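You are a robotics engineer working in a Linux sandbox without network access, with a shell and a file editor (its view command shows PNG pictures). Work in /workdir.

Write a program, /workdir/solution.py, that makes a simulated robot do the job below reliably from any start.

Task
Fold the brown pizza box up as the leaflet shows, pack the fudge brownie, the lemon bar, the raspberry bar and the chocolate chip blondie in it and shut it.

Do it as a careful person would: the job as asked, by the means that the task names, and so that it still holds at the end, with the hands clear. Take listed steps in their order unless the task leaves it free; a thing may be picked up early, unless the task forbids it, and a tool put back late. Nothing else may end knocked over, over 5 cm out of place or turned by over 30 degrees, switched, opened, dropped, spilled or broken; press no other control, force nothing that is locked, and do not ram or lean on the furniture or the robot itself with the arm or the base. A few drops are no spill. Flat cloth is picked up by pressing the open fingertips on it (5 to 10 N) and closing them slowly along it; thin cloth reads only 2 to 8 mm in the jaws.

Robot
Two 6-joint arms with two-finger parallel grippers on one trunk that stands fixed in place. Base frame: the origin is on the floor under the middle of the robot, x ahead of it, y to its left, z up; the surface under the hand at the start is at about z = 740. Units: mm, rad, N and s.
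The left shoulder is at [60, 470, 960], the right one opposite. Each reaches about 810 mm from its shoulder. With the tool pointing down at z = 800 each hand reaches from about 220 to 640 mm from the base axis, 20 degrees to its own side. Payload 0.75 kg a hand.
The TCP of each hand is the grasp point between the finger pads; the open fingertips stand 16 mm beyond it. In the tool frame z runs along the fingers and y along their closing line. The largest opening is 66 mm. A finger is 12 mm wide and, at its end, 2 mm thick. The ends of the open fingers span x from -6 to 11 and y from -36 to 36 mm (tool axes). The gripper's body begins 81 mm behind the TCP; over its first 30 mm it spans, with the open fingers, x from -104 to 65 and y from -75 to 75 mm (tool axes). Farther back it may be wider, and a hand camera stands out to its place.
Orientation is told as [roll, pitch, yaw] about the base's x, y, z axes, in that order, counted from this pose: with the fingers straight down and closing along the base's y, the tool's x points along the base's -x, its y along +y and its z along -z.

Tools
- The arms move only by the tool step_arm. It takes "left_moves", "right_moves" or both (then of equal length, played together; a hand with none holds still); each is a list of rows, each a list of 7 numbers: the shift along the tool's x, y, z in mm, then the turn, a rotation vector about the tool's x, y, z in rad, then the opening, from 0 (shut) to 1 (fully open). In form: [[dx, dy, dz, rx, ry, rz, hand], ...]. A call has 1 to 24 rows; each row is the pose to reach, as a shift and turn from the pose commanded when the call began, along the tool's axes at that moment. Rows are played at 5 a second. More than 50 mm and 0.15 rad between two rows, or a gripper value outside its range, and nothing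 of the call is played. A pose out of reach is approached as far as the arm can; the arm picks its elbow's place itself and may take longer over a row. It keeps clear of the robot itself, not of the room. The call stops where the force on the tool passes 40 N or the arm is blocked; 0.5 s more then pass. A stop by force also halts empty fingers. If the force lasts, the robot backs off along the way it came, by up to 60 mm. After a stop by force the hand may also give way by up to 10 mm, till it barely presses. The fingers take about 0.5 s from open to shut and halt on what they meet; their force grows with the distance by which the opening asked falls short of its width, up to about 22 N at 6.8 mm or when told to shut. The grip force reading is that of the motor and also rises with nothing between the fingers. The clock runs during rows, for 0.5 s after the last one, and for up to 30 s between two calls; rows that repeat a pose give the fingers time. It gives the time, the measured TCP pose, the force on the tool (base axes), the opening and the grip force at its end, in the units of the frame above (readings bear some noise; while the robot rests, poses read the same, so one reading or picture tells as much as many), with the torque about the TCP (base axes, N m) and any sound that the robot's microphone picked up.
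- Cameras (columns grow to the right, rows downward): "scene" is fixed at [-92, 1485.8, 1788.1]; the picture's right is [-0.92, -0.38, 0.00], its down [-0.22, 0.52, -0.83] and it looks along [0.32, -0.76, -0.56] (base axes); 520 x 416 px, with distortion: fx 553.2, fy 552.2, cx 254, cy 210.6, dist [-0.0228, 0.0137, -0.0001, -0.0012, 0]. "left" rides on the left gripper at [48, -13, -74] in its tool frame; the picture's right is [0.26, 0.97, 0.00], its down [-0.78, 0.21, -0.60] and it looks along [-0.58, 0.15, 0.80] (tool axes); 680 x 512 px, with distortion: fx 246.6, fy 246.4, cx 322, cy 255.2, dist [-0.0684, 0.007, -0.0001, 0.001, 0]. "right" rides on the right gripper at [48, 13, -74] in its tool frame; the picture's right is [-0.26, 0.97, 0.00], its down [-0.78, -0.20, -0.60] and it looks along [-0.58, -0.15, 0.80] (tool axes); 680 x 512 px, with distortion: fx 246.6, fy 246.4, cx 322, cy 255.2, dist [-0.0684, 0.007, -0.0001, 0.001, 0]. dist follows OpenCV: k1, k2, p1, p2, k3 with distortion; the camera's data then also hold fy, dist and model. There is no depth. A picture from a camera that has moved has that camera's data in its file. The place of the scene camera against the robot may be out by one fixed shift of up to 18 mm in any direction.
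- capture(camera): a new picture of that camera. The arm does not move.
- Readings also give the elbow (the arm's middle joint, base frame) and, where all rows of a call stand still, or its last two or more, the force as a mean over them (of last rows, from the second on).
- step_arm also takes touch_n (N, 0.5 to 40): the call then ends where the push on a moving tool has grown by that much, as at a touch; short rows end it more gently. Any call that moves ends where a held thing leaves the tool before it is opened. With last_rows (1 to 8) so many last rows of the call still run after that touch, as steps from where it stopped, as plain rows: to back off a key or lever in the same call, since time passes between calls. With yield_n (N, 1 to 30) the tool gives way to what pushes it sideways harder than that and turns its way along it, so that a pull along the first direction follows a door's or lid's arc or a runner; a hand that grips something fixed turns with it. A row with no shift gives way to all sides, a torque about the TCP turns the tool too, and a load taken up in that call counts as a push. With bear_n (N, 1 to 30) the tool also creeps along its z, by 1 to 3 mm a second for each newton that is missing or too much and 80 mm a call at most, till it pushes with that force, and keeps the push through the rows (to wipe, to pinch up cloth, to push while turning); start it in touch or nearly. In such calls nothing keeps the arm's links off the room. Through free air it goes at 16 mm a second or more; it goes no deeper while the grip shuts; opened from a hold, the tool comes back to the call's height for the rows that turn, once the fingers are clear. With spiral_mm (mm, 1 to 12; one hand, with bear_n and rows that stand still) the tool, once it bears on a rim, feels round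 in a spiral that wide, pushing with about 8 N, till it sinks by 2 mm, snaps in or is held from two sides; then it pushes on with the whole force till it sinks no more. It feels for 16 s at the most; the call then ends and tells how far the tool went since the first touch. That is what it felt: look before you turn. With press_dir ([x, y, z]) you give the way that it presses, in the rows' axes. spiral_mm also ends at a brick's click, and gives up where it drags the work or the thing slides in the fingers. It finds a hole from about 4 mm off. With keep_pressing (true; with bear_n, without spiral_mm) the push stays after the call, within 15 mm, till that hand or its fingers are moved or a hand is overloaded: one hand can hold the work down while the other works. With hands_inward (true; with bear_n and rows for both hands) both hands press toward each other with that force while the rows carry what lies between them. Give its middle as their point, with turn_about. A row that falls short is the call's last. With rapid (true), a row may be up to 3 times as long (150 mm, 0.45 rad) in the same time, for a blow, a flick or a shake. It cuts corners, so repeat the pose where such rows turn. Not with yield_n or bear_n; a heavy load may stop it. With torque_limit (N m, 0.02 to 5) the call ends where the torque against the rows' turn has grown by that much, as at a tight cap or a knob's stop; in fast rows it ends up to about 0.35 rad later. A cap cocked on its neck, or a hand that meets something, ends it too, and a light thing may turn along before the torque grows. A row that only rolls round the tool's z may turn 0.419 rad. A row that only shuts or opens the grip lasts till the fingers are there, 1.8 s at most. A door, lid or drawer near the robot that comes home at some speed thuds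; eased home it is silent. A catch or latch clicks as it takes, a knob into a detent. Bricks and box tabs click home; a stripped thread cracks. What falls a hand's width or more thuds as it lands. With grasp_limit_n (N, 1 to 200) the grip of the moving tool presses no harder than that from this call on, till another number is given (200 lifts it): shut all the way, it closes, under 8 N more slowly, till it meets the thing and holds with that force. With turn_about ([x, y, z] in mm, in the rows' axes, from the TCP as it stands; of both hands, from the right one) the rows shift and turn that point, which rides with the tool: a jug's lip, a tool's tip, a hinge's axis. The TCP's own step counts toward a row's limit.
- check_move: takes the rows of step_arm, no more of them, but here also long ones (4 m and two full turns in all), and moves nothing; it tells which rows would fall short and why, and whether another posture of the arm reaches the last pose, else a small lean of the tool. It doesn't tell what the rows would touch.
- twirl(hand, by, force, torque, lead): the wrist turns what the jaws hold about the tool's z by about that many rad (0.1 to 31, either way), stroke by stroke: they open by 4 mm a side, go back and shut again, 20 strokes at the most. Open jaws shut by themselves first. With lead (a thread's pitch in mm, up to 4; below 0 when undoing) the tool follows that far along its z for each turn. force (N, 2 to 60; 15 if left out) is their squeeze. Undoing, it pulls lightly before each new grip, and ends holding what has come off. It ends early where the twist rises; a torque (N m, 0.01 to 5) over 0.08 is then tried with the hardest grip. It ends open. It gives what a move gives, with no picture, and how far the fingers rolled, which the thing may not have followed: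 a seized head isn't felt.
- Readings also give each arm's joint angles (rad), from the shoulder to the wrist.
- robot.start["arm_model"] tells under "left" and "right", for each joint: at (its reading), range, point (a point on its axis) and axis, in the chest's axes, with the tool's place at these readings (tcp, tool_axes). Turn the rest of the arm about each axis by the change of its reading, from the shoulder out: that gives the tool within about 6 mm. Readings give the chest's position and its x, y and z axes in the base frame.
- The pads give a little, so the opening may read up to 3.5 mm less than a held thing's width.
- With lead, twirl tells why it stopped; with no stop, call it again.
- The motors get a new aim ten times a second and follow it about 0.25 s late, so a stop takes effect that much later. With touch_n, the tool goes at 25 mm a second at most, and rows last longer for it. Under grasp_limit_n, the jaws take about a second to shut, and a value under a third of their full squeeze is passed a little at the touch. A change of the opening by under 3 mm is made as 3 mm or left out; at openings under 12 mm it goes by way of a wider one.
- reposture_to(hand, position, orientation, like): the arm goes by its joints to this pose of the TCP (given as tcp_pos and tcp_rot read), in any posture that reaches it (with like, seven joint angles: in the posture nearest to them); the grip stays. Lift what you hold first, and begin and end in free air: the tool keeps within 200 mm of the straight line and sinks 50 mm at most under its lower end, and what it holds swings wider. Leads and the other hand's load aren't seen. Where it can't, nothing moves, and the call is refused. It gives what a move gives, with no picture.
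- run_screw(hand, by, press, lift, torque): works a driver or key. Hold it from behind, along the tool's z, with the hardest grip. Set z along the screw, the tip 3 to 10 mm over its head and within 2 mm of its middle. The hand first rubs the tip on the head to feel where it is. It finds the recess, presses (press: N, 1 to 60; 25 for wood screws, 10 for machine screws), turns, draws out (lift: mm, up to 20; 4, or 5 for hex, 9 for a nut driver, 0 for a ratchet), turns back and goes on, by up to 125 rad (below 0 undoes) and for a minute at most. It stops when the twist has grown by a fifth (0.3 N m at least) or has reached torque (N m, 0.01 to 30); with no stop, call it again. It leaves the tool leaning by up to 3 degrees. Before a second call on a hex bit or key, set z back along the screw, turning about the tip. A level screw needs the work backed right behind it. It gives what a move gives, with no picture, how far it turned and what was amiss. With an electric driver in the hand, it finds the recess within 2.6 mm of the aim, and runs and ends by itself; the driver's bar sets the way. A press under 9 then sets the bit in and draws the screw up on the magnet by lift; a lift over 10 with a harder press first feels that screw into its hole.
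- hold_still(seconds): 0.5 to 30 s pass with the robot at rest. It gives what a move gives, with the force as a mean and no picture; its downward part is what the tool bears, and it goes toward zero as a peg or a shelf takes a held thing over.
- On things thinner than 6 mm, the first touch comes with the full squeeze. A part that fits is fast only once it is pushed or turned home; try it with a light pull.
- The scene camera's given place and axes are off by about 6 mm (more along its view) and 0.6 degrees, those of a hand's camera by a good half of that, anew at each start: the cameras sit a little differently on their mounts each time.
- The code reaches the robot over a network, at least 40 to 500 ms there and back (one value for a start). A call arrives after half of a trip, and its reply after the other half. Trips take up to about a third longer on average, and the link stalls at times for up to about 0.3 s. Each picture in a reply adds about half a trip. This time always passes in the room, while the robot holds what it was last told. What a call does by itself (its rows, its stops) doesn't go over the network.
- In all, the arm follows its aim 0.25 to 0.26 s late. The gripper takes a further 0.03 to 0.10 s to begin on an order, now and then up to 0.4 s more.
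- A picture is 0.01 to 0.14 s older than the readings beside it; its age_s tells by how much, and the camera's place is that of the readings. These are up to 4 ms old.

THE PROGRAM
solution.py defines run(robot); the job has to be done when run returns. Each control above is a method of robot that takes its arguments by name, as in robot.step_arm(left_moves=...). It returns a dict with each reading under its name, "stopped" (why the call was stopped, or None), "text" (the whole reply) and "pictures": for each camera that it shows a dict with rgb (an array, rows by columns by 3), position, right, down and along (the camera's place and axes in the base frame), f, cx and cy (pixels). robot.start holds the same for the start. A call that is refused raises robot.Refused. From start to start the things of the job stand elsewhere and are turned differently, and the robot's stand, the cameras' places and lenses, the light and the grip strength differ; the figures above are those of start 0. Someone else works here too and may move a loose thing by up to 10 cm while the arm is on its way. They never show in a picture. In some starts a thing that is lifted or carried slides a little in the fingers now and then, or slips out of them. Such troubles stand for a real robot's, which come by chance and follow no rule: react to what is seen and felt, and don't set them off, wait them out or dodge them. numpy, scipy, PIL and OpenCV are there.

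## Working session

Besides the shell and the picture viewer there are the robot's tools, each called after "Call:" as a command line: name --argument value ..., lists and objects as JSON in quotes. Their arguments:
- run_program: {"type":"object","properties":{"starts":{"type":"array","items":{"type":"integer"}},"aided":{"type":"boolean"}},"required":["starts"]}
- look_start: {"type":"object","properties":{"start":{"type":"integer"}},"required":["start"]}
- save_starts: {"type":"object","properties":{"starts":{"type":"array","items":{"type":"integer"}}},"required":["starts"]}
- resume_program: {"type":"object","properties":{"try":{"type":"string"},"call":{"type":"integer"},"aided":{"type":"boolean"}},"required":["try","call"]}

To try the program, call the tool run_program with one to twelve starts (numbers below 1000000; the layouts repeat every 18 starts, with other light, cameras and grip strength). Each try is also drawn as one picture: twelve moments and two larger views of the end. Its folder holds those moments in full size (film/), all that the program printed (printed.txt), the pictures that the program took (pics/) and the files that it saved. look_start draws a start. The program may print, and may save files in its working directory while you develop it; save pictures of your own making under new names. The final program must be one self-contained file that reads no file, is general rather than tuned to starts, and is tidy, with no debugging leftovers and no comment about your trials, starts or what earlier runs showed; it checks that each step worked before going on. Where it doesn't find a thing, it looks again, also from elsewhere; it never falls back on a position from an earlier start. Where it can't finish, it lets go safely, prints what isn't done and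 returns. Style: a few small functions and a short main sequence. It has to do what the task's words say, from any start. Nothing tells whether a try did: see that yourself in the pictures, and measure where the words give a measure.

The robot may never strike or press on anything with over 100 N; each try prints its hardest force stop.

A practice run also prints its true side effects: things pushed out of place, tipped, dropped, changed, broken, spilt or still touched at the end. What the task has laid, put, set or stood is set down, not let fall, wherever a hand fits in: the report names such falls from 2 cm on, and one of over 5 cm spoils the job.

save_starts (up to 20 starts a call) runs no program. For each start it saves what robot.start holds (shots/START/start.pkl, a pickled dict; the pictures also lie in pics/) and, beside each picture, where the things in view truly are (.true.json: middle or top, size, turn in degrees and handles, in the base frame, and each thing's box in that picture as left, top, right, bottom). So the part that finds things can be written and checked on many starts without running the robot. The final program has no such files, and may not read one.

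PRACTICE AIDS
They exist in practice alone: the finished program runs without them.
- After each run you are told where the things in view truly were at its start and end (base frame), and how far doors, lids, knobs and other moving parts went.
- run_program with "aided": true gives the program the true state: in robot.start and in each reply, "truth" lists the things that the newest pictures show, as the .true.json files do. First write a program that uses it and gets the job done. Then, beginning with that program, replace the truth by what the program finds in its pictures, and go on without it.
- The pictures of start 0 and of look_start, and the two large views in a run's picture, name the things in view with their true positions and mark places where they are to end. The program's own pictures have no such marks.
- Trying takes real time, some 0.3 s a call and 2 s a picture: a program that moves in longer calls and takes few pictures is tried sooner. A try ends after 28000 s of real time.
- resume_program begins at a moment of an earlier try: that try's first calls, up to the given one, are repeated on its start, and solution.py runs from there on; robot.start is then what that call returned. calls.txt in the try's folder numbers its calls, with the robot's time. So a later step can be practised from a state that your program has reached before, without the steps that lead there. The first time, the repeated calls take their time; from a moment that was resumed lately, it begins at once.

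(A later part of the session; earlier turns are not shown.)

Call:
run_program --starts '[0,4,9]' --aided true

```text
start 0: the program ran to its end; ended at 1558 s after 839 calls; force stops 0; side effects: none; picture: runs/106_start0/film.png
truly, at the start (base frame, mm): brown pizza box middle [458.0, 199.0, 741.0], turned 17.0 degrees; fudge brownie middle [595.0, -283.0, 754.0], turned 74.0 degrees; brown pizza box inside top [457.0, 201.0, 743.0], turned 17.0 degrees; lemon bar middle [619.0, -213.0, 754.0], turned 72.0 degrees; raspberry bar middle [491.0, -247.0, 754.0], turned 70.0 degrees; chocolate chip blondie middle [515.0, -177.0, 754.0], turned 68.0 degrees; brown pizza box left front ear middle [380.0, 48.0, 741.0], turned to -0.0 degrees (shut 90.0, open 0.0); brown pizza box left side middle [345.0, 165.0, 741.0], turned to 0.0 degrees (shut 90.0, open 0.0); brown pizza box front wall middle [493.0, 81.0, 741.0], turned to -0.0 degrees (shut 90.0, open 0.0); brown pizza box left back ear middle [309.0, 282.0, 741.0], turned to 0.0 degrees (shut 90.0, open 0.0); brown pizza box wall top middle [502.0, 52.0, 741.0], turned to -0.0 degrees (shut 90.0, open 0.0); brown pizza box inner wall middle [510.0, 24.0, 741.0], turned to -0.0 degrees (shut 90.0, open 0.0); air vent middle [360.0, -395.0, 751.0], turned -90.0 degrees; bottle collar middle [450.0, -395.0, 752.0], turned -90.0 degrees; small baking sheet middle [555.0, -230.0, 746.0], turned 71.0 degrees; brown pizza box back wall middle [422.0, 317.0, 741.0], turned to -0.0 degrees (shut 90.0, open 0.0)
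truly, at the end (base frame, mm): brown pizza box middle [441.0, 152.0, 742.0], turned -14.0 degrees; fudge brownie middle [595.0, -283.0, 754.0], turned 74.0 degrees; brown pizza box inside top [441.0, 154.0, 743.0], turned -14.0 degrees; lemon bar middle [619.0, -213.0, 754.0], turned 72.0 degrees; raspberry bar middle [491.0, -247.0, 754.0], turned 70.0 degrees; chocolate chip blondie middle [515.0, -177.0, 754.0], turned 68.0 degrees; brown pizza box right back ear middle [524.0, 232.0, 767.0], turned to 83.1 degrees (shut 90.0, open 0.0); brown pizza box right side middle [529.0, 131.0, 768.0], turned to 91.4 degrees (shut 90.0, open 0.0); brown pizza box wall top middle [418.0, 61.0, 795.0], turned to 89.8 degrees (shut 90.0, open 0.0); brown pizza box left back ear middle [404.0, 261.0, 767.0], turned to 83.2 degrees (shut 90.0, open 0.0); brown pizza box right front ear middle [478.0, 47.0, 767.0], turned to 89.6 degrees (shut 90.0, open 0.0); brown pizza box inner wall middle [419.0, 65.0, 768.0], turned to 89.4 degrees (shut 90.0, open 0.0); brown pizza box back wall middle [470.0, 272.0, 742.0], turned to 0.0 degrees (shut 90.0, open 0.0); brown pizza box front wall middle [418.0, 58.0, 768.0], turned to 89.5 degrees (shut 90.0, open 0.0); brown pizza box left side middle [353.0, 174.0, 768.0], turned to 91.4 degrees (shut 90.0, open 0.0); box leaflet middle [746.0, 147.0, 873.0], turned -92.0 degrees
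truly, parts that move: brown pizza box left front ear turns from 90 (shut) to 0 (open) degrees: -0 at the start, -50 to 143.4 on the way, 89.6 at the end; brown pizza box left side turns from 90 (shut) to 0 (open) degrees: 0 at the start, 0 to 152.2 on the way, 91.4 at the end; brown pizza box front wall turns from 90 (shut) to 0 (open) degrees: -0 at the start, -0.5 to 90.9 on the way, 89.5 at the end; brown pizza box left back ear turns from 90 (shut) to 0 (open) degrees: 0 at the start, -50 to 141.9 on the way, 83.2 at the end; brown pizza box wall top turns from 90 (shut) to 0 (open) degrees: -0 at the start, -0 to 91.2 on the way, 89.8 at the end; brown pizza box inner wall turns from 90 (shut) to 0 (open) degrees: -0 at the start, -0 to 141.9 on the way, 89.4 at the end; brown pizza box back wall turns from 90 (shut) to 0 (open) degrees: -0 at the start, -1.6 to 0.1 on the way, 0 at the end; brown pizza box right lid wing turns from 90 (shut) to 0 (open) degrees: 0 at the start, 0 to 149.9 on the way, 89.5 at the end
   z15[g10 F2 in110] N33[g0 F34 to71,in108]
   ! 661 ['heard: click, click']
     N34[g0 F33 to88,in93] N20[g0 F23 to90,in91] N27[g0 F30 ] N27[g0 F28 ]
673 1279s  [368 190] 0 sh0.81 err [3.6 0.9] 0.1 fr87 to94(90) in95(89) le89(91) lfe93(90) lbe89(83) ri92 rfe86(90) rbe84
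== mark lock_front 673 1279s
   plan 0.9 10.1 [370. 100.] 20 1
676 1285s  [365 189] 0 sh0.69>0.69>0.85 err [0.2 0. ] -0.3 fr89 to116(90) in68(89) le95(91) lfe86(90) lbe81 ri90 rfe79(90) rbe80(83)
     wall<2,-87,18,0>[g3 F1 ri92]
687 1304s  [367 102] 18 sh0.89 err [1.6 0.1] 0.0 fr88 to123(90) in59(89) le91 lfe87(90) lbe84 ri92 rfe83(90) rbe80(83)
690 1309s  [367 102] 18 sh0.90 err [1.6 0.2] -0.3 fr87 to125(90) in57(89) le90 lfe86(90) lbe86 ri92 rfe85(90) rbe83
     a8[g54 F24 rw14] a24<-3,-2,0,0>[g53 F25 rw34] a46<-4,-1,0,0>[g49 F29 rw61]
731 1367s  [361 100] 18 sh0.84 err [0.5 0.1] 0.2 fr87 to126(90) in56(89) le90 lfe86(90) lbe87(83) ri91 rfe87(90) rbe84 rw28
     a8[g55 F22 rw43] a24[g39 F20 rw83] f46[g12 F17 rw134]
760 1411s  [359  99] 18 sh0.89 err [0.6 0.3] 0.1 fr87 to127(90) in54(89) le89 lfe85(90) lbe87(83) ri91 rfe88 rbe84 rw76
     f40[g21 F16 rw149]
782 1466s  [364 102] 18 sh0.87 err [0.1 0. ] 0.4 fr88 to128(90) in53(89) le89(91) lfe85(90) lbe88(83) ri91 rfe88 rbe85 rw89
   plan 1.1 422.2 [440. 150.] -15 1
785 1471s  [364 101] 18 sh0.78 err [-0.2 -0.4] 0.7 fr89 to130(90) in51(89) le89(91) lfe85(90) lbe89(83) ri91 rfe88 rbe82 rw86(90)
     wall<74,48,-32,0>[g2 F0 ]
796 1489s  [439 148] -14 sh0.83 err [ 0.5 -0.9] 0.4 fr90 to128(90) in50(89) le93 lfe84(90) lbe88(83) ri91 rfe83(90) rbe80(83) rw88
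Trouble: the left hand cannot reach [406. 406. 871.].
   plan 1.2 14.7 [370.  90.] 20 1
805 1504s  [438 148] -14 sh0.81 err [-0.  -1.2] 0.4 fr91 to128(90) in50(89) le93 lfe84(90) lbe88(83) ri91 rfe81(90) rbe79(83) rw86(90)
     wall<-71,-58,33,0>[g3 F0 ]
816 1520s  [368  92] 19 sh0.87 err [0.8 0. ] 0.5 fr89 to130(90) in49(89) le85(91) lfe79(90) lbe89(83) ri92 rfe81(90) rbe80(83) rw87(90)
819 1525s  [368  92] 19 sh0.88 err [0.9 0.1] 0.1 fr88 to130(90) in50(89) le85(91) lfe77(90) lbe89(83) ri92 rfe83(90) rbe83 rw91
   plan 1.2 385.8 [440. 150.] -15 1
822 1529s  [368  92] 19 sh0.85 err [0.8 0.3] 0.4 fr89 to130(90) in50(89) le84(91) lfe77(90) lbe89(83) ri92 rfe82(90) rbe82 rw88
     wall<72,58,-33,1>[g2 F2 ]
833 1547s  [440 149] -14 sh0.85 err [ 0.8 -0.2] 0.5 fr91 to129(90) in49(89) le92 lfe80(90) lbe89(83) ri92 rfe81(90) rbe79(83) rw86(90)
Trouble: the left hand cannot reach [406. 407. 871.].

start 4: the program ran to its end; ended at 3347 s after 1977 calls; force stops 11, the hardest at 49 N; side effects: none; picture: runs/106_start4/film.png
truly, at the start (base frame, mm): brown pizza box middle [355.0, 160.0, 741.0], turned -21.0 degrees; fudge brownie middle [498.0, -179.0, 754.0], turned 107.0 degrees; brown pizza box inside top [356.0, 162.0, 743.0], turned -21.0 degrees; lemon bar middle [480.0, -106.0, 754.0], turned 105.0 degrees; raspberry bar middle [391.0, -205.0, 754.0], turned 103.0 degrees; chocolate chip blondie middle [373.0, -132.0, 754.0], turned 101.0 degrees; brown pizza box left side middle [245.0, 202.0, 741.0], turned to 0.0 degrees (shut 90.0, open 0.0); brown pizza box front wall middle [312.0, 45.0, 741.0], turned to -0.0 degrees (shut 90.0, open 0.0); small baking sheet middle [435.0, -156.0, 746.0], turned 104.0 degrees; brown pizza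 box wall top middle [301.0, 17.0, 741.0], turned to -0.0 degrees (shut 90.0, open 0.0); brown pizza box left front ear middle [202.0, 87.0, 741.0], turned to -0.0 degrees (shut 90.0, open 0.0); brown pizza box right side middle [466.0, 118.0, 741.0], turned to 0.0 degrees (shut 90.0, open 0.0); brown pizza box back wall middle [399.0, 275.0, 741.0], turned to -0.0 degrees (shut 90.0, open 0.0); brown pizza box inner wall middle [291.0, -11.0, 741.0], turned to -0.0 degrees (shut 90.0, open 0.0); brown pizza box right front ear middle [422.0, 4.0, 741.0], turned to -0.0 degrees (shut 90.0, open 0.0); brown pizza box left back ear middle [289.0, 317.0, 741.0], turned to 0.0 degrees (shut 90.0, open 0.0)
truly, at the end (base frame, mm): brown pizza box middle [480.0, 216.0, 742.0], turned -26.0 degrees; fudge brownie middle [498.0, -179.0, 754.0], turned 107.0 degrees; brown pizza box inside top [481.0, 218.0, 743.0], turned -26.0 degrees; lemon bar middle [480.0, -106.0, 754.0], turned 105.0 degrees; raspberry bar middle [391.0, -205.0, 754.0], turned 103.0 degrees; chocolate chip blondie middle [373.0, -132.0, 754.0], turned 101.0 degrees; small baking sheet middle [435.0, -156.0, 746.0], turned 104.0 degrees; brown pizza box right front ear middle [503.0, 94.0, 776.0], turned to 75.7 degrees (shut 90.0, open 0.0); brown pizza box left front ear middle [381.0, 157.0, 769.0], turned to 83.2 degrees (shut 90.0, open 0.0); brown pizza box inner wall middle [402.0, 54.0, 752.0], turned to 22.1 degrees (shut 90.0, open 0.0); brown pizza box wall top middle [414.0, 78.0, 742.0], turned to 0.3 degrees (shut 90.0, open 0.0); brown pizza box front wall middle [427.0, 105.0, 741.0], turned to -0.0 degrees (shut 90.0, open 0.0); brown pizza box left side middle [397.0, 256.0, 768.0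], turned to 87.9 degrees (shut 90.0, open 0.0); brown pizza box right side middle [571.0, 173.0, 767.0], turned to 70.4 degrees (shut 90.0, open 0.0); bottle collar middle [450.0, -395.0, 752.0], turned -90.0 degrees; air vent middle [360.0, -395.0, 751.0], turned -90.0 degrees
truly, parts that move: brown pizza box left side turns from 90 (shut) to 0 (open) degrees: 0 at the start, 0 to 147.1 on the way, 87.9 at the end; brown pizza box front wall turns from 90 (shut) to 0 (open) degrees: -0 at the start, -2.2 to 1.7 on the way, -0 at the end; brown pizza box wall top turns from 90 (shut) to 0 (open) degrees: -0 at the start, -4.4 to 14.9 on the way, 0.3 at the end; brown pizza box left front ear turns from 90 (shut) to 0 (open) degrees: -0 at the start, -29.2 to 143.7 on the way, 83.2 at the end; brown pizza box right side turns from 90 (shut) to 0 (open) degrees: 0 at the start, 0 to 142.4 on the way, 70.4 at the end; brown pizza box back wall turns from 90 (shut) to 0 (open) degrees: -0 at the start, -0.4 to 0.1 on the way, -0 at the end; brown pizza box inner wall turns from 90 (shut) to 0 (open) degrees: -0 at the start, -0 to 134.5 on the way, 22.1 at the end; brown pizza box right front ear turns from 90 (shut) to 0 (open) degrees: -0 at the start, -17.4 to 132.4 on the way, 75.7 at the end
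1] -0.6 in23 le88 lfe82 lbe84(81) ri70 rfe74(76) rbe82
     a8<6,16,-1,0>[g40 F24 ] a24<3,7,0,0>[g40 F21 ]
   ! 1525 ['stopped in row 7 (left hand): the force on the tool passed its limit at 42 N ; ']
     a46<1,5,0,0>[g42 F9 ]
1532 2661s  [469 207] -24 sh0.87 err [-0.5 -0.1] 0.2 in24 le88 lfe83 lbe84(81) ri70 rfe75 rbe83
     a8<7,20,0,0>[g41 F27 ] a24<3,7,0,0>[g39 F26 ] a46<2,5,0,0>[g38 F26 ]
1579 2733s  [471 215] -24 sh0.87 err [-0.5 -0. ] 0.2 in24 le88 lfe83 lbe84(81) ri70 rfe74 rbe82
     a8<7,21,0,0>[g42 F26 ] a24<2,5,0,0>[g40 F23 ] a46<1,4,0,0>[g38 F30 ]
1626 2805s  [471 215] -23 sh0.87 err [-0.5  0.2] -0.4 in24 le88 lfe83 lbe84(81) ri70 rfe74 rbe82
     a8<7,16,0,0>[g40 F28 ] a24<3,6,0,0>[g39 F22 ] a46<1,4,0,0>[g37 F33 ]
1673 2877s  [470 210] -23 sh0.90 err [-0.9  0.2] -0.3 in24 le88 lfe83 lbe84(81) ri70 rfe74 rbe82
     a8<8,21,-1,0>[g40 F26 ] a24<3,6,0,0>[g40 F21 ] a46<1,4,0,0>[g38 F27 ]
1720 2949s  [490 236] -24 sh0.87 err [-0.5 -0.6] 0.2 in23 le88 lfe82 lbe84(80) ri71 rfe74 rbe83(80)
1723 2954s  [489 236] -23 sh0.88 err [-0.5 -0.6] 0.3 in25(22) le90 lfe85 lbe83 ri70 rfe75 rbe84(80)
   plan 0.5 48.1 [450. 180.] -23 -1
1726 2960s  [490 236] -24 sh0.90 err [ 0.5 -0.4] 0.1 to-3(0) in23 le87 lfe83 lbe82 ri71 rfe75 rbe81
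     wall<-36,-56,2,1>[g2 F-3 le92]
1737 2978s  [453 180] -22 sh0.89 err [ 0.1 -0.2] -0.7 in24 le89 lfe82 lbe81 ri70 rfe75 rbe81
1740 2985s  [453 181] -22 sh0.95 err [-0.1  0.3] -0.6 to-2 in25 le88 lfe83 lbe83 ri70 rfe76 rbe81
     a8<5,14,-1,0>[g40 F26 ] a24[g38 F26 ] a46<4,7,-1,0>[g38 F27 ]
   ! 1781 ['stopped in row 1 (left hand): the force on the tool passed its limit at 43 N ; ']
1786 3053s  [466 205] -24 sh0.90 err [-0.4  0.7] -0.0 to-3 in25 le88 lfe83 lbe82 ri70 rfe76 rbe81
     a8<8,20,0,0>[g40 F24 ] a24<1,3,0,0>[g39 F25 ] a46<2,7,0,0>[g38 F30 ]
   ! 1827 ['stopped in row 2 (left hand): the force on the tool passed its limit at 49 N ; ']
1833 3124s  [467 205] -24 sh0.89 err [-0.5 -0.1] -0.7 to-4(-0) in26(22) le88 lfe83 lbe83(80) ri70 rfe75 rbe82
     a8<6,17,-1,0>[g40 F26 ] a24<3,7,0,0>[g39 F24 ] a46<2,4,0,0>[g38 F30 ]
1880 3195s  [471 212] -25 sh0.88 err [-0.1  0.5] -0.2 to-4(0) in26(22) le88 lfe82 lbe84(80) ri70 rfe74 rbe81
     a8<8,19,-1,0>[g41 F24 ] a24<3,6,0,0>[g40 F23 ] a46<1,4,0,0>[g38 F35 ]
1927 3267s  [473 214] -26 sh0.89 err [-0.4  0. ] 0.1 to-4(0) in26(22) le88 lfe82 lbe83(80) ri70 rfe74 rbe81
     a8<7,18,0,0>[g40 F25 ] a24<3,9,0,0>[g40 F24 ] a46<1,3,0,0>[g38 F28 ]
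Trouble: the front crease does not stay folded.

start 9: the program ran to its end; ended at 3106 s after 1562 calls; force stops 0; side effects: none; picture: runs/106_start9/film.png
truly, at the start (base frame, mm): brown pizza box middle [458.0, 213.0, 741.0], turned 10.0 degrees; fudge brownie middle [429.0, -55.0, 754.0], turned -85.0 degrees; brown pizza box inside top [458.0, 215.0, 743.0], turned 10.0 degrees; lemon bar middle [432.0, -130.0, 754.0], turned -87.0 degrees; raspberry bar middle [539.0, -51.0, 754.0], turned -89.0 degrees; chocolate chip blondie middle [542.0, -126.0, 754.0], turned -91.0 degrees; air vent middle [410.0, -295.0, 751.0], turned -90.0 degrees; small baking sheet middle [485.0, -90.0, 746.0], turned -88.0 degrees; brown pizza box left side middle [342.0, 193.0, 741.0], turned to 0.0 degrees (shut 90.0, open 0.0); bottle collar middle [500.0, -295.0, 752.0], turned -90.0 degrees; brown pizza box left front ear middle [362.0, 73.0, 741.0], turned to -0.0 degrees (shut 90.0, open 0.0); handle ring middle [325.0, -350.0, 757.0], turned -90.0 degrees; bottle nipple middle [400.0, -380.0, 758.0], turned -90.0 degrees; training bottle middle [485.0, -390.0, 789.0], turned -90.0 degrees; brown pizza box front wall middle [478.0, 91.0, 741.0], turned to -0.0 degrees (shut 90.0, open 0.0); brown pizza box left back ear middle [321.0, 314.0, 741.0], turned to 0.0 degrees (shut 90.0, open 0.0)
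truly, at the end (base frame, mm): brown pizza box middle [480.0, 181.0, 741.0], turned 4.0 degrees; fudge brownie middle [521.0, 144.0, 753.0], turned -176.0 degrees; brown pizza box inside top [480.0, 183.0, 743.0], turned 4.0 degrees; lemon bar middle [513.0, 222.0, 753.0], turned -176.0 degrees; raspberry bar middle [449.0, 139.0, 753.0], turned -176.0 degrees; chocolate chip blondie middle [441.0, 218.0, 753.0], turned -176.0 degrees; brown pizza box lid flap middle [462.0, 426.0, 937.0], turned to 57.1 degrees (shut 90.0, open 0.0); brown pizza box left lid wing middle [380.0, 356.0, 860.0], turned to 89.3 degrees (shut 90.0, open 0.0); brown pizza box lid middle [466.0, 377.0, 844.0], turned to 16.6 degrees (shut 90.0, open 0.0); brown pizza box right lid wing middle [555.0, 369.0, 860.0], turned to 86.4 degrees (shut 90.0, open 0.0); brown pizza box left back ear middle [412.0, 270.0, 767.0], turned to 87.9 degrees (shut 90.0, open 0.0); air vent middle [410.0, -295.0, 751.0], turned -90.0 degrees; small baking sheet middle [486.0, -91.0, 746.0], turned -88.0 degrees; brown pizza box left side middle [390.0, 174.0, 768.0], turned to 91.4 degrees (shut 90.0, open 0.0); brown pizza box back wall middle [472.0, 299.0, 757.0], turned to 35.2 degrees (shut 90.0, open 0.0); brown pizza box right back ear middle [536.0, 281.0, 768.0], turned to 84.6 degrees (shut 90.0, open 0.0)
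truly, parts that move: brown pizza box left side turns from 90 (shut) to 0 (open) degrees: 0 at the start, 0 to 153.9 on the way, 91.4 at the end; brown pizza box left front ear turns from 90 (shut) to 0 (open) degrees: -0 at the start, -55.9 to 144.7 on the way, 89.6 at the end; brown pizza box front wall turns from 90 (shut) to 0 (open) degrees: -0 at the start, -0.1 to 90.6 on the way, 89.5 at the end; brown pizza box left back ear turns from 90 (shut) to 0 (open) degrees: 0 at the start, -55.8 to 141.4 on the way, 87.9 at the end; brown pizza box wall top turns from 90 (shut) to 0 (open) degrees: -0 at the start, -0 to 91.1 on the way, 88.7 at the end; brown pizza box inner wall turns from 90 (shut) to 0 (open) degrees: -0 at the start, -0 to 142.3 on the way, 90.5 at the end; brown pizza box lid turns from 90 (shut) to 0 (open) degrees: 0 at the start, -1.4 to 37.8 on the way, 16.6 at the end; brown pizza box right lid wing turns from 90 (shut) to 0 (open) degrees: 0 at the start, 0 to 152 on the way, 86.4 at the end
51s  [454 150] 4 sh0.86 err [0.9 0.7] 0.9 ba35 li17 fl56 le89 lbe86 lw87(89) rbe84 rw84
     wall<29,29,0,0>[g2 F1 le92,lbe88]
1372 2766s  [483 179] 4 sh0.88 err [0.  0.7] 0.9 ba34 li18 fl57 le90 lbe87 lw85(89) rbe84 rw85
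1384 2783s  [484 180] 4 sh0.86 err [0.6 1.6] 1.0 
   R grip fudge brownie 0.1 4.5 20
   spot [312.  16. 742.] 20 0.1
     fud(432,-59,4 0.88/0.87 e4,-1,-0 z754) lem(435,-133,3 0.89/0.85 e5,-0,0 z754) ras(541,-54,2 0.90/0.75 e3,-0,0 z754) chi(543,-128,-2 0.85/0.87 e3,1,-0 z754) fud(433,-57,6 0.88/0.79 e5,1,0 z754) grip[g37 F2 ] carry[g37 F1 ] fud(304,14,20 0.92/0.90 e0,-2,0 z750) fud(303,13,20 0.90/0.89 e-1,-3,0 z750) grip[g37 F4 ] carry[g37 F3 ]
1425 2857s  [483 180] 4 sh0.87 err [0.7 1.7] 1.0 
   R grip raspberry bar 0.2 1.5 32
   spot [312.   0. 742.] 20 0.0
     fud(523,142,94 0.89/0.86 e1,0,0 z753) lem(435,-132,3 0.88/0.84 e5,1,0 z754) ras(541,-53,2 0.88/0.72 e3,1,0 z754) chi(544,-128,-2 0.88/0.90 e4,1,-0 z754) ras(540,-53,2 0.91/0.86 e2,1,0 z754) grip[g39 F4 ] carry[g39 F2 ] ras(308,0,18 0.91/0.85 e0,-2,-2 z750) grip[g39 F5 ] carry[g39 F1 ]
1464 2931s  [482 181] 4 sh0.83 err [-0.2  1.7] 0.8 
   R grip lemon bar 0.1 3.0 20
   spot [312.  16. 742.] 20 0.1
     fud(522,144,94 0.86/0.84 e-0,2,0 z753) lem(434,-133,3 0.88/0.84 e4,-0,0 z754) ras(451,139,94 0.88/0.69 e1,2,0 z753) chi(542,-129,-2 0.85/0.90 e2,-0,-0 z754) lem(438,-132,3 0.88/0.68 e8,1,0 z754) grip[g41 F2 ] carry[g41 F1 ] lem(303,13,20 0.91/0.88 e0,-2,0 z750) lem(303,13,18 0.92/0.85 e0,-2,-2 z750) grip[g41 F4 ] carry[g41 F3 ]
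1505 3007s  [483 180] 5 sh0.86 err [1.3 1.4] 1.1 
rough raspberry bar 0.1 [ 586.  -398.   762.5]
     fud(523,143,94 0.88/0.84 e1,1,0 z753) lem(515,221,94 0.90/0.87 e0,1,0 z753) chi(543,-128,-2 0.77/0.69 e3,1,-0 z754)
1517 3020s  [482 180] 4 sh0.87 err [0.7 1.2] 1.0 
   R grip chocolate chip blondie 0.1 -1.5 20
   spot [312.  16. 742.] 20 0.1
     fud(521,143,94 0.85/0.83 e-1,1,0 z753) lem(514,221,94 0.91/0.87 e-1,1,0 z753) ras(451,138,94 0.87/0.73 e1,1,0 z753) chi(542,-128,-2 0.87/0.90 e2,1,-0 z754) chi(544,-128,-2 0.86/0.76 e4,1,-0 z754) grip[g41 F3 ] carry[g41 F1 ] chi(307,13,20 0.92/0.89 e1,-2,0 z750) grip[g41 F5 ] carry[g41 F3 ]
1556 3095s  [483 180] 4 sh0.91 err [1.7 1.3] 1.0 
     fud(522,143,96 0.85/0.84 e-0,1,2 z753) lem(514,221,94 0.90/0.86 e-1,1,0 z753) ras(451,139,94 0.86/0.70 e1,2,0 z753) chi(443,216,94 0.90/0.91 e0,-0,0 z753)
== mark pack_bars 1556 3095s
   plan 0.3 29.6 [470. 190.] -5 -1
Trouble: the left hand cannot reach [379. 207. 870.].
```

```bash
cd /workdir; cut -c1-190 runs/106_start4/printed.txt | head -90
```

```text
misfit [1.4 2.2 1.4 1.9 3.1 4.5 1.3 0.7 0.8 1.8 1.1]
gauge [ 6.2  2.5  0.   0.   0.  -0.3]
== mark find_box 43 64s
   plan 1.4 50.4 [410. 200.] -21 0
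46 68s  [348 160] -21 sh0.84 err [-0.1  0.3] 0.1 
69 99s  [414 201] -19 sh0.87 err [-0.6 -0.5] -0.6 
72 104s  [414 201] -19 sh0.95 err [-0.1 -0.3] -0.7 
   ! 90 ['stopped in row 2 (left hand): the force on the tool passed its limit at 48 N ; ']
     a8[g61 F28 le13] a24<4,-1,0,0>[g59 F25 le32] a46<6,-3,0,0>[g56 F26 le56]
114 172s  [417 200] -19 sh0.93 err [0.3 0.6] -0.4 le26
     a8[g57 F29 le39] a24[g52 F28 le62] a36[g39 F20 le90] f46<3,-2,0,0>[g4 F24 le135]
145 225s  [428 194] -19 sh0.81 err [-1.5  0.1] -0.4 le79(75)
     f35<4,-2,1,0>[g23 F28 le144,lfe-19,lbe-19]
170 288s  [426 196] -19 sh0.96 err [0.4 0.9] -0.3 le88 lfe-13 lbe-16(-13)
   plan 0.6 24.7 [380. 170.] -5 -1
173 293s  [425 196] -19 sh0.86 err [-0.5  0.3] -0.3 le88 lfe-13 lbe-14
     wall<-44,-25,14,0>[g2 F-1 le94]
184 312s  [381 171] -5 sh0.94 err [0.2 0.6] -0.1 le88 lfe-13 lbe-13
187 316s  [380 171] -5 sh0.93 err [-1.   0.7] -0.0 le89 lfe-13 lbe-13
     a8<-4,1,1,0>[g62 F26 ri14] a24<-3,1,0,0>[g60 F27 ri33] a46<-7,1,-1,0>[g56 F28 ri57]
227 379s  [380 169] -5 sh0.90 err [0.2 0.8] -0.0 le88 lfe-13 lbe-15 ri23(26)
     a8[g55 F25 ri41] a24[g51 F25 ri62] a36[g36 F20 ri93] f46<-3,1,0,0>[g5 F17 ri133]
257 431s  [372 170] -5 sh0.92 err [0.2 1. ] 0.1 le88 lfe-14 lbe-18(-13) ri75
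     f35<-12,2,2,0>[g21 F17 ri138,rfe-8,rbe-8]
280 490s  [366 170] -3 sh0.92 err [-0.   0.2] -0.3 le88 lfe-13 lbe-16(-13) ri83 rbe-2(0)
     f35<-9,2,-1,0>[g22 F18 ri140,rfe-10,rbe-10]
301 548s  [367 171] -3 sh0.90 err [-0.2  0.7] -0.2 le88 lfe-13 lbe-16(-13) ri85 rfe-6 rbe-4
== mark fold_sides 301 548s
   plan 0.1 8.2 [390. 170.] 0 1
304 553s  [368 170] -3 sh0.91 err [0.7 0.2] -0.2 le87 lfe-14 lbe-16(-13) ri85 rfe-6 rbe-3
     wall<22,1,3,0>[g2 F1 ri94]
315 570s  [389 172] -0 sh0.86 err [-0.3  0.5] -0.4 le87 lfe-13 lbe-13 ri85 rfe-6 rbe-5
318 577s  [389 172] -0 sh0.84 err [0.  1.1] -0.4 le86 lfe-13 lbe-13 ri85 rfe-6 rbe-5
     e85[g45 F9 le83,lfe80] e46[g15 F17 le70,lfe129] in[g6 F14 lfe144] e85<-3,3,-1,0>[g46 F17 lfe86] e120[g60 F15 ]
338 642s  [386 175] 0 sh0.88 err [-0.7 -0.1] -0.1 le72 lfe87 lbe-12 ri84 rfe-6 rbe-4
   plan 0.2 20.7 [350. 190.] -5 1
341 649s  [385 175] 0 sh0.92 err [-1.3 -0.3] 0.1 le72 lfe86 lbe-18(-12) ri85 rfe-6 rbe-5
     wall<-36,13,-5,0>[g2 F-0 ri95]
352 667s  [349 189] -5 sh0.87 err [ 0.1 -0.1] -0.1 le72 lfe86 lbe-18(-12) ri85 rfe-6 rbe-10(-6)
355 674s  [350 190] -5 sh0.89 err [0.9 0.7] -0.0 le70 lfe85 lbe-18(-12) ri85 rfe-5 rbe-6
     e85[g44 F15 ri77,rfe72] e46[g14 F22 ri69,rfe120] in<4,4,-2,0>[g6 F20 rfe132] e85<3,3,-1,0>[g46 F22 rfe79] e120[g62 F22 ]
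375 740s  [356 199] -9 sh0.87 err [-0.5 -0.4] -0.3 le70 lfe84 lbe-14 ri69 rfe79 rbe-5
   plan 0.4 38.8 [400. 180.] -20 1
378 746s  [356 198] -9 sh0.89 err [-0.3 -0.5] -0.3 le70 lfe84 lbe-14(-12) ri69 rfe78 rbe-4
     wall<41,-20,-11,0>[g2 F3 ri92]
389 764s  [397 179] -20 sh0.91 err [-1.1  0.5] 0.1 le72 lfe84 lbe-14 ri85 rfe77 rbe-3(-6)
392 770s  [397 177] -20 sh0.91 err [-1.  -1.1] 0.1 le73 lfe88 lbe-11 ri86 rfe77 rbe-5
     e85[g45 F16 le83,lbe76] e46[g13 F6 le71,lbe132] in<-4,-1,-1,0>[g5 F11 lbe139] e85<-3,-1,0,0>[g46 F15 lbe83] e120[g60 F10 ]
412 836s  [389 176] -21 sh0.92 err [-0.4 -1.1] 0.1 le73 lfe88(86) lbe82 ri85 rfe77 rbe-6
415 841s  [389 177] -21 sh0.89 err [-0.3 -0.5] 0.0 le72 lfe86 lbe81 ri86 rfe79 rbe-5
     e85[g45 F17 ri80,rbe76] e46[g15 F19 ri69,rbe127] in[g6 F17 ri68,rbe138] e85<3,-4,0,0>[g46 F12 ri69,rbe82] e120[g60 F20 ]
435 909s  [391 174] -20 sh0.91 err [-0.6 -1.1] -0.6 le73 lfe85 lbe81 ri69 rfe80 rbe82
== mark fold_ears 435 909s
438 914s  [392 176] -20 sh0.90 err [0.3 0.6] -0.6 le72 lfe86 lbe84 ri69 rfe79 rbe82
     a8[g61 F25 to8,in7] a24[g59 F25 to15,in19] a46<2,6,-1,0>[g55 F26 to8,in53]
480 979s  [392 178] -20 sh0.93 err [-0.4  0.4] -0.8 to5(0) in18(24) le72 lfe85 lbe85(82) ri69 rfe77 rbe83
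     a8[g57 F26 to3,in35] a24[g42 F19 to10,in67] f46[g8 F17 to3,in127]
511 1056s  [393 181] -19 sh0.95 err [ 0.4 -0.4] -0.7 to5(1) in68(72) le72 lfe85 lbe85 ri70 rfe77 rbe83
514 1061s  [393 179] -19 sh0.91 err [ 0.8 -1.8] -0.5 to6(1) in69(72) le72 lfe86 lbe84 ri71 rfe78 rbe83
     a8<15,46,-1,0>[g40 F26 in9] a24<0,4,0,0>[g38 F27 in20] a46<2,7,0,0>[g38 F26 ]
560 1129s  [411 241] -20 sh0.70 err [0.2 0.2] -0.2 to3(-1) in59(21) le72 lfe84 lbe85(82) ri70 rfe77 rbe83
563 1134s  [411 240] -20 sh0.76 err [-0.4 -0.8] -0.1 to-8(-1) in40(21) le73 lfe86 lbe83 ri70 rfe79 rbe83
   plan 0.4 66.2 [410. 180.] -20 -1
566 1140s  [411 241] -20 sh0.92 err [ 0.3 -0.4] -0.2 to-12(-1) in37(21) le73 lfe86 lbe83 ri70 rfe78 rbe82
     wall<1,-59,1,0>[g2 F0 le92]
577 1159s  [412 181] -19 sh0.92 err [-0.1  0.3] -0.3 to-13(-1) in36(21) le89 lfe84 lbe83 ri70 rfe77 rbe82
580 1166s  [412 182] -19 sh0.93 err [-0.   0.9] -0.3 to-14(-1) in35(21) le89 lfe84 lbe83 ri69 rfe78 rbe82
     a8<3,14,0,0>[g40 F26 ] a24<1,4,0,0>[g38 F25 ] a46<2,7,0,0>[g37 F25 ]
626 1235s  [428 198] -19 sh0.93 err [-0.6 -0.7] -0.0 to-13(-0) in33(21) le88 lfe84 lbe83 ri70 rfe78 rbe83
     a8<5,17,0,0>[g40 F26 ] a24<1,4,0,0>[g39 F23 ] a46<1,8,0,0>[g38 F26 ]
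673 1306s  [427 215] -19 sh0.93 err [-0.3 -0.2] -0.7 to-11(0) in31(20) le88 lfe84 lbe84 ri69 rfe77 rbe83
     a8<5,18,-1,0>[g40 F26 ] a24<2,4,0,0>[g39 F26 ] a46<2,5,0,0>[g38 F26 ]
   ! 714 ['stopped in row 1 (left hand): the force on the tool passed its limit at 42 N ; ']
720 1377s  [421 210] -20 sh0.94 err [-0.7 -0.2] -0.5 to-10(-0) in31(21) le89 lfe84 lbe84 ri69 rfe76 rbe84(82)
     a8<6,16,0,0>[g41 F25 ] a24<1,3,-1,0>[g39 F25 ]
   ! 760 ['stopped in row 7 (left hand): the force on the tool passed its limit at 40 N ; ']
     a46<3,7,0,0>[g41 F-1 ]
767 1449s  [426 207] -20 sh0.92 err [-0.6 -0.3] -0.5 to-9(0) in29(21) le88 lfe84 lbe84 ri69 rfe77 rbe84(81)
     a8<4,16,0,0>[g40 F25 ] a24<2,4,0,0>[g39 F26 ] a46<2,8,-1,0>[g38 F32 ]
   ! 808 ['stopped in row 1 (left hand): the force on the tool passed its limit at 41 N ; ']
814 1520s  [424 208] -21 sh0.93 err [-0.8  0.7] -0.0 to-9(-0) in28(21) le88 lfe83 lbe84 ri69 rfe76 rbe84(81)
     a8<5,16,0,0>[g40 F24 ] a24<1,4,0,0>[g39 F23 ]
   ! 854 ['stopped in row 7 (left hand): the force on the tool passed its limit at 41 N ; ']
     a46<2,5,0,0>[g39 F-2 ]
861 1592s  [425 206] -21 sh0.93 err [-1.1  0.6] 0.0 to-7(0) in27(21) le88 lfe84 lbe83 ri69 rfe77 rbe84(81)
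     a8<5,16,0,0>[g41 F28 ] a24<2,4,0,0>[g40 F25 ] a46<1,7,0,0>[g38 F24 ]
908 1663s  [428 206] -22 sh0.92 err [ 0.7 -0.8] -0.8 to-6(0) in26(21) le87 lfe83 lbe84(81) ri71 rfe76 rbe83
     a8<4,15,0,0>[g40 F26 ] a24<1,4,0,0>[g39 F25 ] a46<3,8,0,0>[g38 F26 ]
955 1735s  [443 223] -21 sh0.57>0.57>0.71 err [ 1.6 -2. ] -0.5 fr-5(0) to-6(-0) in34(21) le86 lfe83 lbe84(81) ri73(70) rfe77 rbe79
958 1743s  [440 222] -21 sh0.87 err [-0.8 -3. ] -0.4 fr-7(0) to-3 in40(21) le89 lfe90(84) lbe80 ri70 rfe81(77) rbe80
```

```bash
cd /workdir; for r in 106_start0 106_start9 098_start12 098_start2 098_start3 098_start15; do [ -f runs/$r/printed.txt ] && { echo "--- $r"; awk '/mark (fold_)?ears/{p=1} /mark (crease_)?front/{p=0} p' runs/$r/printed.txt | sed -E 's/ (l|r)(f|b)e-?[0-9]+(\([-0-9]+\))?//g; s/err \[[^]]*\] *-?[0-9.]+//' | cut -c1-150 | head -32; }; done
```

```text
--- 106_start0
== mark fold_ears 418 834s
   plan 0.6 121.4 [340. 180.] -5 1
421 840s  [409 148] 10 sh0.93  le75 ri72
     wall<-70,30,-14,0>[g2 F-0 ri92]
432 856s  [339 179] -4 sh0.84  le75 ri90
435 862s  [340 179] -5 sh0.84  le74 ri90
     a8[g60 F25 to7,in7] a24<-2,4,0,0>[g59 F26 to15,in18] a46<1,6,0,0>[g55 F27 to8,in52]
476 919s  [337 183] -4 sh0.86  to5(0) in17(22) le75 ri89
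     a8[g57 F26 to3,in33] a24[g53 F21 to6,in53] a36[g37 F20 to8,in84] f46[g6 F19 to5,in142]
507 991s  [337 188] -4 sh0.90  to5(1) in72(77) le75 ri89
510 995s  [337 186] -4 sh0.86  to5(1) in74(77) le75 ri89
     a8<0,14,1,0>[g57 F25 fr10,to4,in87] a24[g57 F24 fr26,ri86] a46<-1,7,0,0>[g56 F25 fr47,ri83,rfe80]
553 1059s  [336 202] -4 sh0.93  fr20 to5(2) in74(78) le74 ri83
     a8[g63 F25 fr34] a24<0,4,-1,0>[g59 F24 fr54,ri81,rfe81] a38<-1,4,0,0>[g42 F28,le76,fr89,rfe89] f38[g40 F38,fr91,rfe93] f38[g40 F27 ] f38<0,5,0,0>
587 1137s  [337 202] -4 sh0.98  fr48 to4 in74 le76 ri81
--- 106_start9
== mark fold_ears 427 841s
   plan 0.4 92.4 [410. 260.] 5 -1
430 847s  [472 240] 16 sh0.92  le76 ri71
     wall<-59,19,-11,1>[g2 F-1 le92]
441 864s  [413 259] 5 sh0.97  le92 ri71
444 870s  [413 260] 5 sh0.88  le92 ri71
     a8[g61 F26 to8,in8] a24<-2,5,0,0>[g60 F26 to15,in19] a46<-1,5,0,0>[g56 F27 to8,in54]
485 930s  [414 260] 5 sh0.81  to5(0) in19(23) le91 ri72
     a8[g57 F25 to3,in35] a24[g53 F26 to6,in54] a36[g37 F16 to9,in84] f46[g8 F21 to7,in139]
517 1008s  [415 262] 5 sh0.75  to5(2) in82(85) le90 ri73
520 1012s  [415 261] 5 sh0.84  to5(2) in80(85) le91 ri73
     a8<-1,7,-1,0>[g63 F27 fr11,in90] a24<-1,4,0,0>[g62 F26 fr28,in94] a46<-1,7,0,0>[g60 F29 fr50,in99]
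563 1075s  [416 271] 5 sh0.87  fr22 to6(2) in81(85) le87(90) ri73
     a8[g63 F27 fr35] a24[g59 F25 fr56] a36<-1,3,0,0>[g44 F20,fr86,in81,ri75,rfe91] f38<-1,7,0,0>[g37 F24 ri77,rfe88]
596 1151s  [414 278] 5 sh0.91  fr48 to4(2) in78 le86(89) ri80(77)
--- 098_start12
== mark ears 369 673s
372 678s  [453 268] -7 sh0.92  le74 ri74
     a2[g62 F25 to4,in3] a8[g61 F26 to7,in6] a24[g60 F26 to15,in17] a36[g58 F24 to13,in34] a46[g56 F24 to10,in49] f36[g64 F11 to0,in21]
410 726s  [454 269] -6 sh0.94  to5(0) in15(21) le74 ri74
     a2[g59 F25 in22] a8[g58 F25 in28] a15[g57 F25 to4,in36] a24[g55 F26 to7,in44] a36[g52 F22 in61] f37[g44 F22 to1,in59] f41[g44 F23 in64] f46[g44 F
438 791s  [454 285] -6 sh0.92  to5(-0) in35(40) le74 ri74
     a2[g49 F29 to4,in52] a8[g39 F27 to8,in65] f37[g33 F19 to11,in94] f41[g22 F17 to10,in110] f46[g11 F18 in132] f25[g65 F15 to1,in76]
465 856s  [454 263] -6 sh0.96  to5(1) in71(76) le74 ri74
     f28[g57 F23 to4,in98] f32[g42 F18 to6,in118] f35[g31 F23 to9,in136] f25[g65 F10 to2,in88]
488 910s  [454 263] -6 sh0.95  to5(2) in78(81) le74 ri74
     f28[g53 F22 to4,in102] f32[g41 F20 to5,in119] f35[g29 F21 to9,in138] f25[g66 F11 to2,in87]
509 961s  [453 264] -6 sh0.98  to5(2) in79(83) le74 ri74
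     f28[g52 F20 to4,in103] f32[g41 F20 to5,in121] f35[g29 F20 to8,in139] f25[g65 F13 to2,in88]
531 1015s  [454 264] -6 sh0.97  to5(2) in79(84) le74 ri74
== mark inner 531 1015s
534 1018s  [455 264] -6 sh0.93  to6(2) in79(84) le74 ri75
     a2[g63 F30 fr6,in88] a8[g63 F24 fr12] a24[g62 F27 fr29,in94] a36[g61 F25 fr41] a46[g60 F26 fr51,in96] f36[g64 F10 fr25,to2,in92]
572 1066s  [455 272] -6 sh0.96  fr23 to5(2) in79(84) le74 ri74
     a2[g64 F25 fr28] a8[g63 F28 fr35] a15[g62 F23 fr45] a24[g59 F26 fr56] a36[g55 F24 fr72,rfe84] a38[g54 F27 fr74] f36[g65 F11 fr56,rfe78]
599 1106s  [455 276] -6 sh0.94  fr38 to6(1) in79(84) le74 ri74
     a2[g44 F30 fr60] f30[g43 F18,fr86,in81,rfe89] f34[g42 F24,fr90,rfe94] f38[g41 F18,fr92,rfe100] f25[g66 F2,fr54,rfe78]
625 1168s  [455 266] -6 sh0.96  fr52 to5(2) in76(80) le76 ri76
--- 098_start2
== mark ears 472 845s
   plan 1.5 252.0 [390. 140.] -30 -1
475 850s  [417 121] 17 sh0.91  le77 ri73
     wall[g3 F-2 le92]
486 866s  [395 143] -29 sh0.83  le90 ri72
489 871s  [395 144] -29 sh0.87  le90 ri72
     a2[g60 F23 to4,in3] a8[g60 F28 to7,in6] a24[g59 F26 to15,in17] a36[g57 F22 in30] a46[g55 F26 to13,in46] f36[g64 F11 to3,in19]
527 919s  [396 147] -28 sh0.85  to5 in16(19) le90 ri72
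     a2[g57 F29 to4,in23] a8[g56 F25 to6,in29] a15[g55 F27 to8,in36] a24[g53 F24 to11,in45] a36[g49 F22 in63]
   ! 547 ['stopped in row 7 (left hand): the held thing left the tool; the commanded pose is now the measured one']
     a46[g34 F5 in93] f46[g26 F21 in101] f46[g16 F20 in112] f46[g7 F16 to8,in140] f25[g66 F8 to5,in84]
557 988s  [400 149] -28 sh0.97  to5 in83 le90 ri72
== mark inner 557 988s
560 992s  [399 149] -28 sh0.96  to5 in84 le90 ri72
     a2[g62 F31 fr6,in86] a8[g61 F24 fr11] a24[g60 F26 fr27,to7,in94] a36[g59 F26 fr37,in96] a46[g58 F24 fr47] f36[g64 F12 fr20,to5,in90]
598 1039s  [407 157] -28 sh0.90  fr20 to5 in83 le89 ri72
     a2[g65 F27 fr26] a8[g64 F26 fr32] a15[g62 F24 fr42] a24[g60 F26 fr53] a36[g57 F20 fr68,rfe82] a38[g56 F28 fr71] f36[g64 F11 fr56,rfe78]
627 1084s  [405 160] -28 sh0.88  fr37 to5 in82(84) le89 ri71
     a2[g48 F31 fr55] a8[g41 F25 fr68,rfe82] f30[g40 F22 fr90,in79,lfe90,rfe99,ri76] f34[g41 F19] f38[g41 F19] f25[g65 F8 fr52,to5,lfe87,rfe78]
655 1147s  [403 151] -28 sh0.90  fr52 to4 in77 le89 ri76
--- 098_start3
== mark ears 375 734s
378 739s  [440 251] -12 sh0.89  le76 ri72
     a2[g62 F19 to3,in3] a8[g62 F26 to6,in6] a24[g60 F28 to14,in16] a36[g48 F19 to0,in8] f37[g35 F27 ] f41[g20 F22 ] f46[g10 F22 ] f25[g65 F18 ]
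417 821s  [441 256] -12 sh0.83  to5(0) in3(8) le76 ri73
     a2[g61 F32 to2,in12] a8[g61 F22 to4,in16] a15[g60 F29 to8,in22] a24[g59 F24 to12,in28] a36[g57 F20 in43] a46[g54 F24 to6,in62] f36[g64 F10 to1,in
445 862s  [443 252] -12 sh0.91  to5(1) in24(28) le76 ri72
     a2[g57 F29 in35] a8[g55 F24 in41] a15[g48 F26 to7,in56] f37[g40 F23 to12,in79] f41[g23 F18 to10,in104] f46[g9 F16 to5,in125] f25[g65 F16 to1,in69
471 926s  [443 256] -11 sh0.95  to5(1) in66(69) le76 ri72
     f32[g55 F20 to4,in98] f36[g42 F24 in113] f40[g26 F20 to9,in137] f25[g65 F5 to2,in82]
494 983s  [443 255] -11 sh0.96  to5(2) in78(82) le77 ri72
     f28[g52 F21 to4,in104] f32[g41 F23 to6,in121] f35[g29 F20 to8,in138] f25[g66 F4 to2,in87]
517 1040s  [443 257] -11 sh0.95  to5(2) in79(83) le76 ri72
     f28[g54 F21 to4,in103] f32[g41 F23 to5,in122] f35[g29 F20 to8,in140] f25[g66 F4 to2,in88]
540 1097s  [443 257] -11 sh0.91  to5(2) in78(84) le77 ri72
     f28[g54 F22 to3,in103] f32[g41 F22 to5,in121] f35[g29 F20 to8,in139] f25[g66 F5 to2,in88]
563 1154s  [443 257] -12 sh0.92  to5(2) in78(84) le76 ri73
     f28[g53 F22 to3,in103] f32[g43 F23 in118] f35[g28 F21 to8,in141] f25[g66 F4 to2,in88]
585 1210s  [443 257] -11 sh0.92  to5(2) in79(84) le76 ri72
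     f28[g53 F21 to3,in102] f32[g42 F22 in118] f35[g31 F21 to8,in136] f25[g66 F5 to2,in88]
607 1266s  [442 257] -11 sh0.92  to5(2) in79(84) le77 ri72
     f28[g54 F20 to3,in102] f32[g40 F20 to5,in121] f35[g29 F22 to8,in139] f25[g66 F5 to2,in87]
629 1321s  [443 257] -12 sh0.93  to5(2) in78(84) le76 ri73
     f28[g52 F22 to4,in104] f32[g41 F20 to5,in121] f35[g31 F20 to8,in137] f25[g65 F8 to2,in88]
651 1377s  [442 258] -12 sh0.91  to5(2) in78(84) le77 ri72
     f28[g53 F20 to3,in103] f32[g43 F23 to5,in119] f35[g29 F19 to8,in140] f25[g66 F4 to2,in88]
674 1434s  [441 252] -11 sh0.92  to5(2) in78(84) le76 ri72
     f28[g53 F20 to3,in102] f32[g42 F22 in118] f35[g31 F21 to8,in136] f25[g65 F5 to2,in87]
695 1489s  [441 252] -11 sh0.92  to5(2) in78(84) le76 ri73
     f28[g51 F23 to4,in104] f32[g40 F23 to5,in121] f35[g29 F21 to8,in138] f25[g66 F5 to2,in87]
717 1545s  [441 252] -11 sh0.92  to5(2) in78(84) le76 ri73
     f28[g54 F20 to3,in102] f32[g43 F22 in118] f35[g31 F21 to8,in136] f25[g66 F6 to2,in88]
740 1602s  [441 252] -11 sh0.92  to5(2) in78(84) le76 ri73
```

```bash
cd /workdir; awk '/mark crease_front/{p=1} /mark pack_bars/{p=0} p' runs/106_start9/printed.txt | sed -E 's/ (l|r)(f|b)e-?[0-9]+(\([-0-9]+\))?//g; s/err \[[^]]*\] *-?[0-9.]+//' | cut -c1-170 | head -90
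```

```text
== mark crease_front 596 1151s
   plan 0.1 3.9 [410. 260.] 5 -1
599 1158s  [412 276] 5 sh0.94  fr50 to4 in78 le88 ri78
     wall<1,-14,1,0>[g2 F1 le92,lfe89]
610 1173s  [413 261] 6 sh0.91  fr49 to3 in78 le92 ri77
613 1177s  [413 262] 6 sh0.92  fr48 to3 in78 le92 ri79
     wall[g2 F-0 fr48,ri92,rfe89]
== mark square 620 1190s
623 1193s  [411 261] 6 sh0.95  fr48 to3 in77 le90 ri88
     a30[g65 F22 fr65] a38<-1,5,0,0>[g45 F19 fr87,rfe89] N6[g0 F5 to3,in100] N13[g0 F14 ] N20[g0 F20 ] out[g66 F-1 ] z54[g55 F1 in106] N24[g0 F24 ] z49[g48 F1 in111] z40[
   ! 658 ['stopped in row 1 (left hand): the held thing left the tool; ']
     N30<0,-3,0,-4>[g0 F0 ba-0] z15<3,-6,0,0>[g18 F0 to35] N30[g0 F21 to38] z15[g12 F-1 to49,in124] N33[g0 F27 to56,in121]
   ! 663 ['stopped in row 5 (left hand): the held thing left the tool; ']
     N34<-2,-1,1,-2>[g0 F0 to62,in118] N34[g0 F34 ] z15[g14 F-5 to72,in100] N34[g0 F35 ] N14[g0 F14 ] z15[g10 F2 to69,in109] N33[g0 F32 ] N34[g0 F34 ] N34[g0 F36 ] z15[g1
   ! 675 ['stopped in row 7 (left hand): the held thing left the tool; ']
     z15[g10 F1 ] N33[g0 F28 to73,in107]
   ! 677 ['heard: click, click']
     N34[g0 F35 to89,in91] N20[g0 F24 ] N27[g0 F32 ] N27[g0 F24 ]
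689 1311s  [405 253] 10 sh0.88  fr89 to95(90) in93(90) le91 ri90
== mark lock_front 689 1311s
   plan 1.0 9.3 [430. 160.] 30 -1
692 1317s  [404 253] 10 sh0.87 
     wall<27,-91,20,0>[g2 F1 ]
703 1334s  [431 162] 31 sh0.94  le91
706 1339s  [431 162] 31 sh0.92  le92
     a8[g57 F25 rw15] a24<-4,-2,0,0>[g55 F24 rw36] a46<-4,-2,0,0>[g50 F26 rw64]
746 1399s  [427 160] 30 sh0.92  le91 rw27
     a8[g55 F28 rw47] a24[g38 F14 rw88] f46[g11 F19 rw140]
774 1442s  [428 159] 30 sh0.89  le91 rw76
     f40[g20 F16 rw149]
795 1497s  [427 158] 31 sh0.90  le91 rw83
     f40[g21 F17 rw152]
815 1550s  [428 159] 30 sh0.84  le91 rw86
   plan 0.9 496.3 [520. 180.] 5 -1
818 1555s  [427 158] 30 sh0.94  le91 rw86
     wall<97,23,-25,0>[g2 F1 ]
829 1572s  [524 180] 5 sh0.93  le92 rw86
832 1576s  [524 181] 5 sh0.90  le90 rw87
     a8<5,1,0,0>[g55 F25 lw15] a24[g53 F27 lw35] a46<4,-1,0,0>[g49 F26 lw63]
873 1642s  [531 181] 6 sh0.85  le91 lw26 rw87
     a8[g55 F28 lw46] a24[g41 F20 lw83] f46[g11 F24 lw139]
903 1687s  [537 180] 6 sh0.84  le92 lw79 rw87
     f40[g19 F22 lw150]
925 1743s  [532 180] 6 sh0.91  le92 lw82(86) rw87
     f40[g20 F20 lw152]
946 1798s  [534 179] 6 sh0.90  le91 lw83(88) rw87
     f40[g20 F19 lw152]
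968 1854s  [527 180] 6 sh0.88  le91 lw82(88) rw87
     f40[g20 F22 lw151]
988 1908s  [530 179] 6 sh0.91  le90 lw83(89) rw86
     f40[g20 F21 lw154]
1010 1963s  [532 178] 6 sh0.89  le91 lw83(90) rw87
     f40[g20 F21 lw152]
1030 2017s  [533 178] 5 sh0.88  le91 lw83(90) rw87
     f40[g20 F21 lw150]
1052 2072s  [528 179] 6 sh0.89  le91 lw82(90) rw87
     f40[g20 F19 lw152]
1073 2128s  [530 178] 5 sh0.87  le91 lw82(90) rw87
     f40[g20 F20 lw152]
1093 2181s  [532 178] 5 sh0.88  le91 lw82(90) rw87
     f40[g20 F21 lw152]
1115 2238s  [527 179] 5 sh0.87  le91 lw82(90) rw87
     f40[g20 F21 lw152]
1136 2293s  [529 179] 5 sh0.88  le91 lw82(90) rw87
     f40[g20 F20 lw152]
1157 2348s  [532 178] 5 sh0.89  le92 lw82(90) rw87
     f40[g19 F22 lw152]
1179 2404s  [528 179] 5 sh0.87  le92 lw82(91) rw87
     f40[g20 F20 lw152]
Trouble: the left wing crease does not stay folded.
   plan 0.8 14.1 [470. 140.] 30 -1
1205 2469s  [530 178] 4 sh0.89  le91 lw89 rw86
     wall<-57,-39,26,1>[g2 F0 ]
1216 2486s  [473 139] 30 sh0.94  le92 lw89 rw86
1219 2491s  [473 139] 30 sh0.84  le91 lw90 rw87
   plan 0.7 100.0 [520. 130.] 10 -1
1222 2496s  [473 139] 30 sh0.95  le92 lw90 rw86
     wall<51,-5,-19,0>[g2 F1 ]
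1233 2512s  [524 133] 11 sh0.92  le92 lw88(91) rw85
1236 2516s  [524 133] 11 sh0.91  le92 lw90 rw87
1239 2522s  [524 133] 11 sh0.93  le93 lw90 rw85
     a8[g55 F25 fl15] a24[g53 F26 fl35] a46[g49 F27 fl62]
1279 2586s  [524 128] 10 sh0.92  fl26 le93 lw89 rw84(86)
     a8[g54 F27 fl45] a15[g41 F24 fl74] f46[g32 F22 fl105]
1306 2626s  [524 128] 11 sh0.93  fl56 le94 lw87(91) rw83(86)
== mark fold_lid_flaps 1306 2626s
   plan 0.5 171.9 [450. 150.] 5 -1
1309 2633s  [524 128] 10 sh0.91  fl55 le92 lw83(91) rw85
     wall<-71,22,-5,1>[g2 F-0 ]
1320 2649s  [453 149] 5 sh0.86  fl53(57) le91 lw84(91) rw86
```

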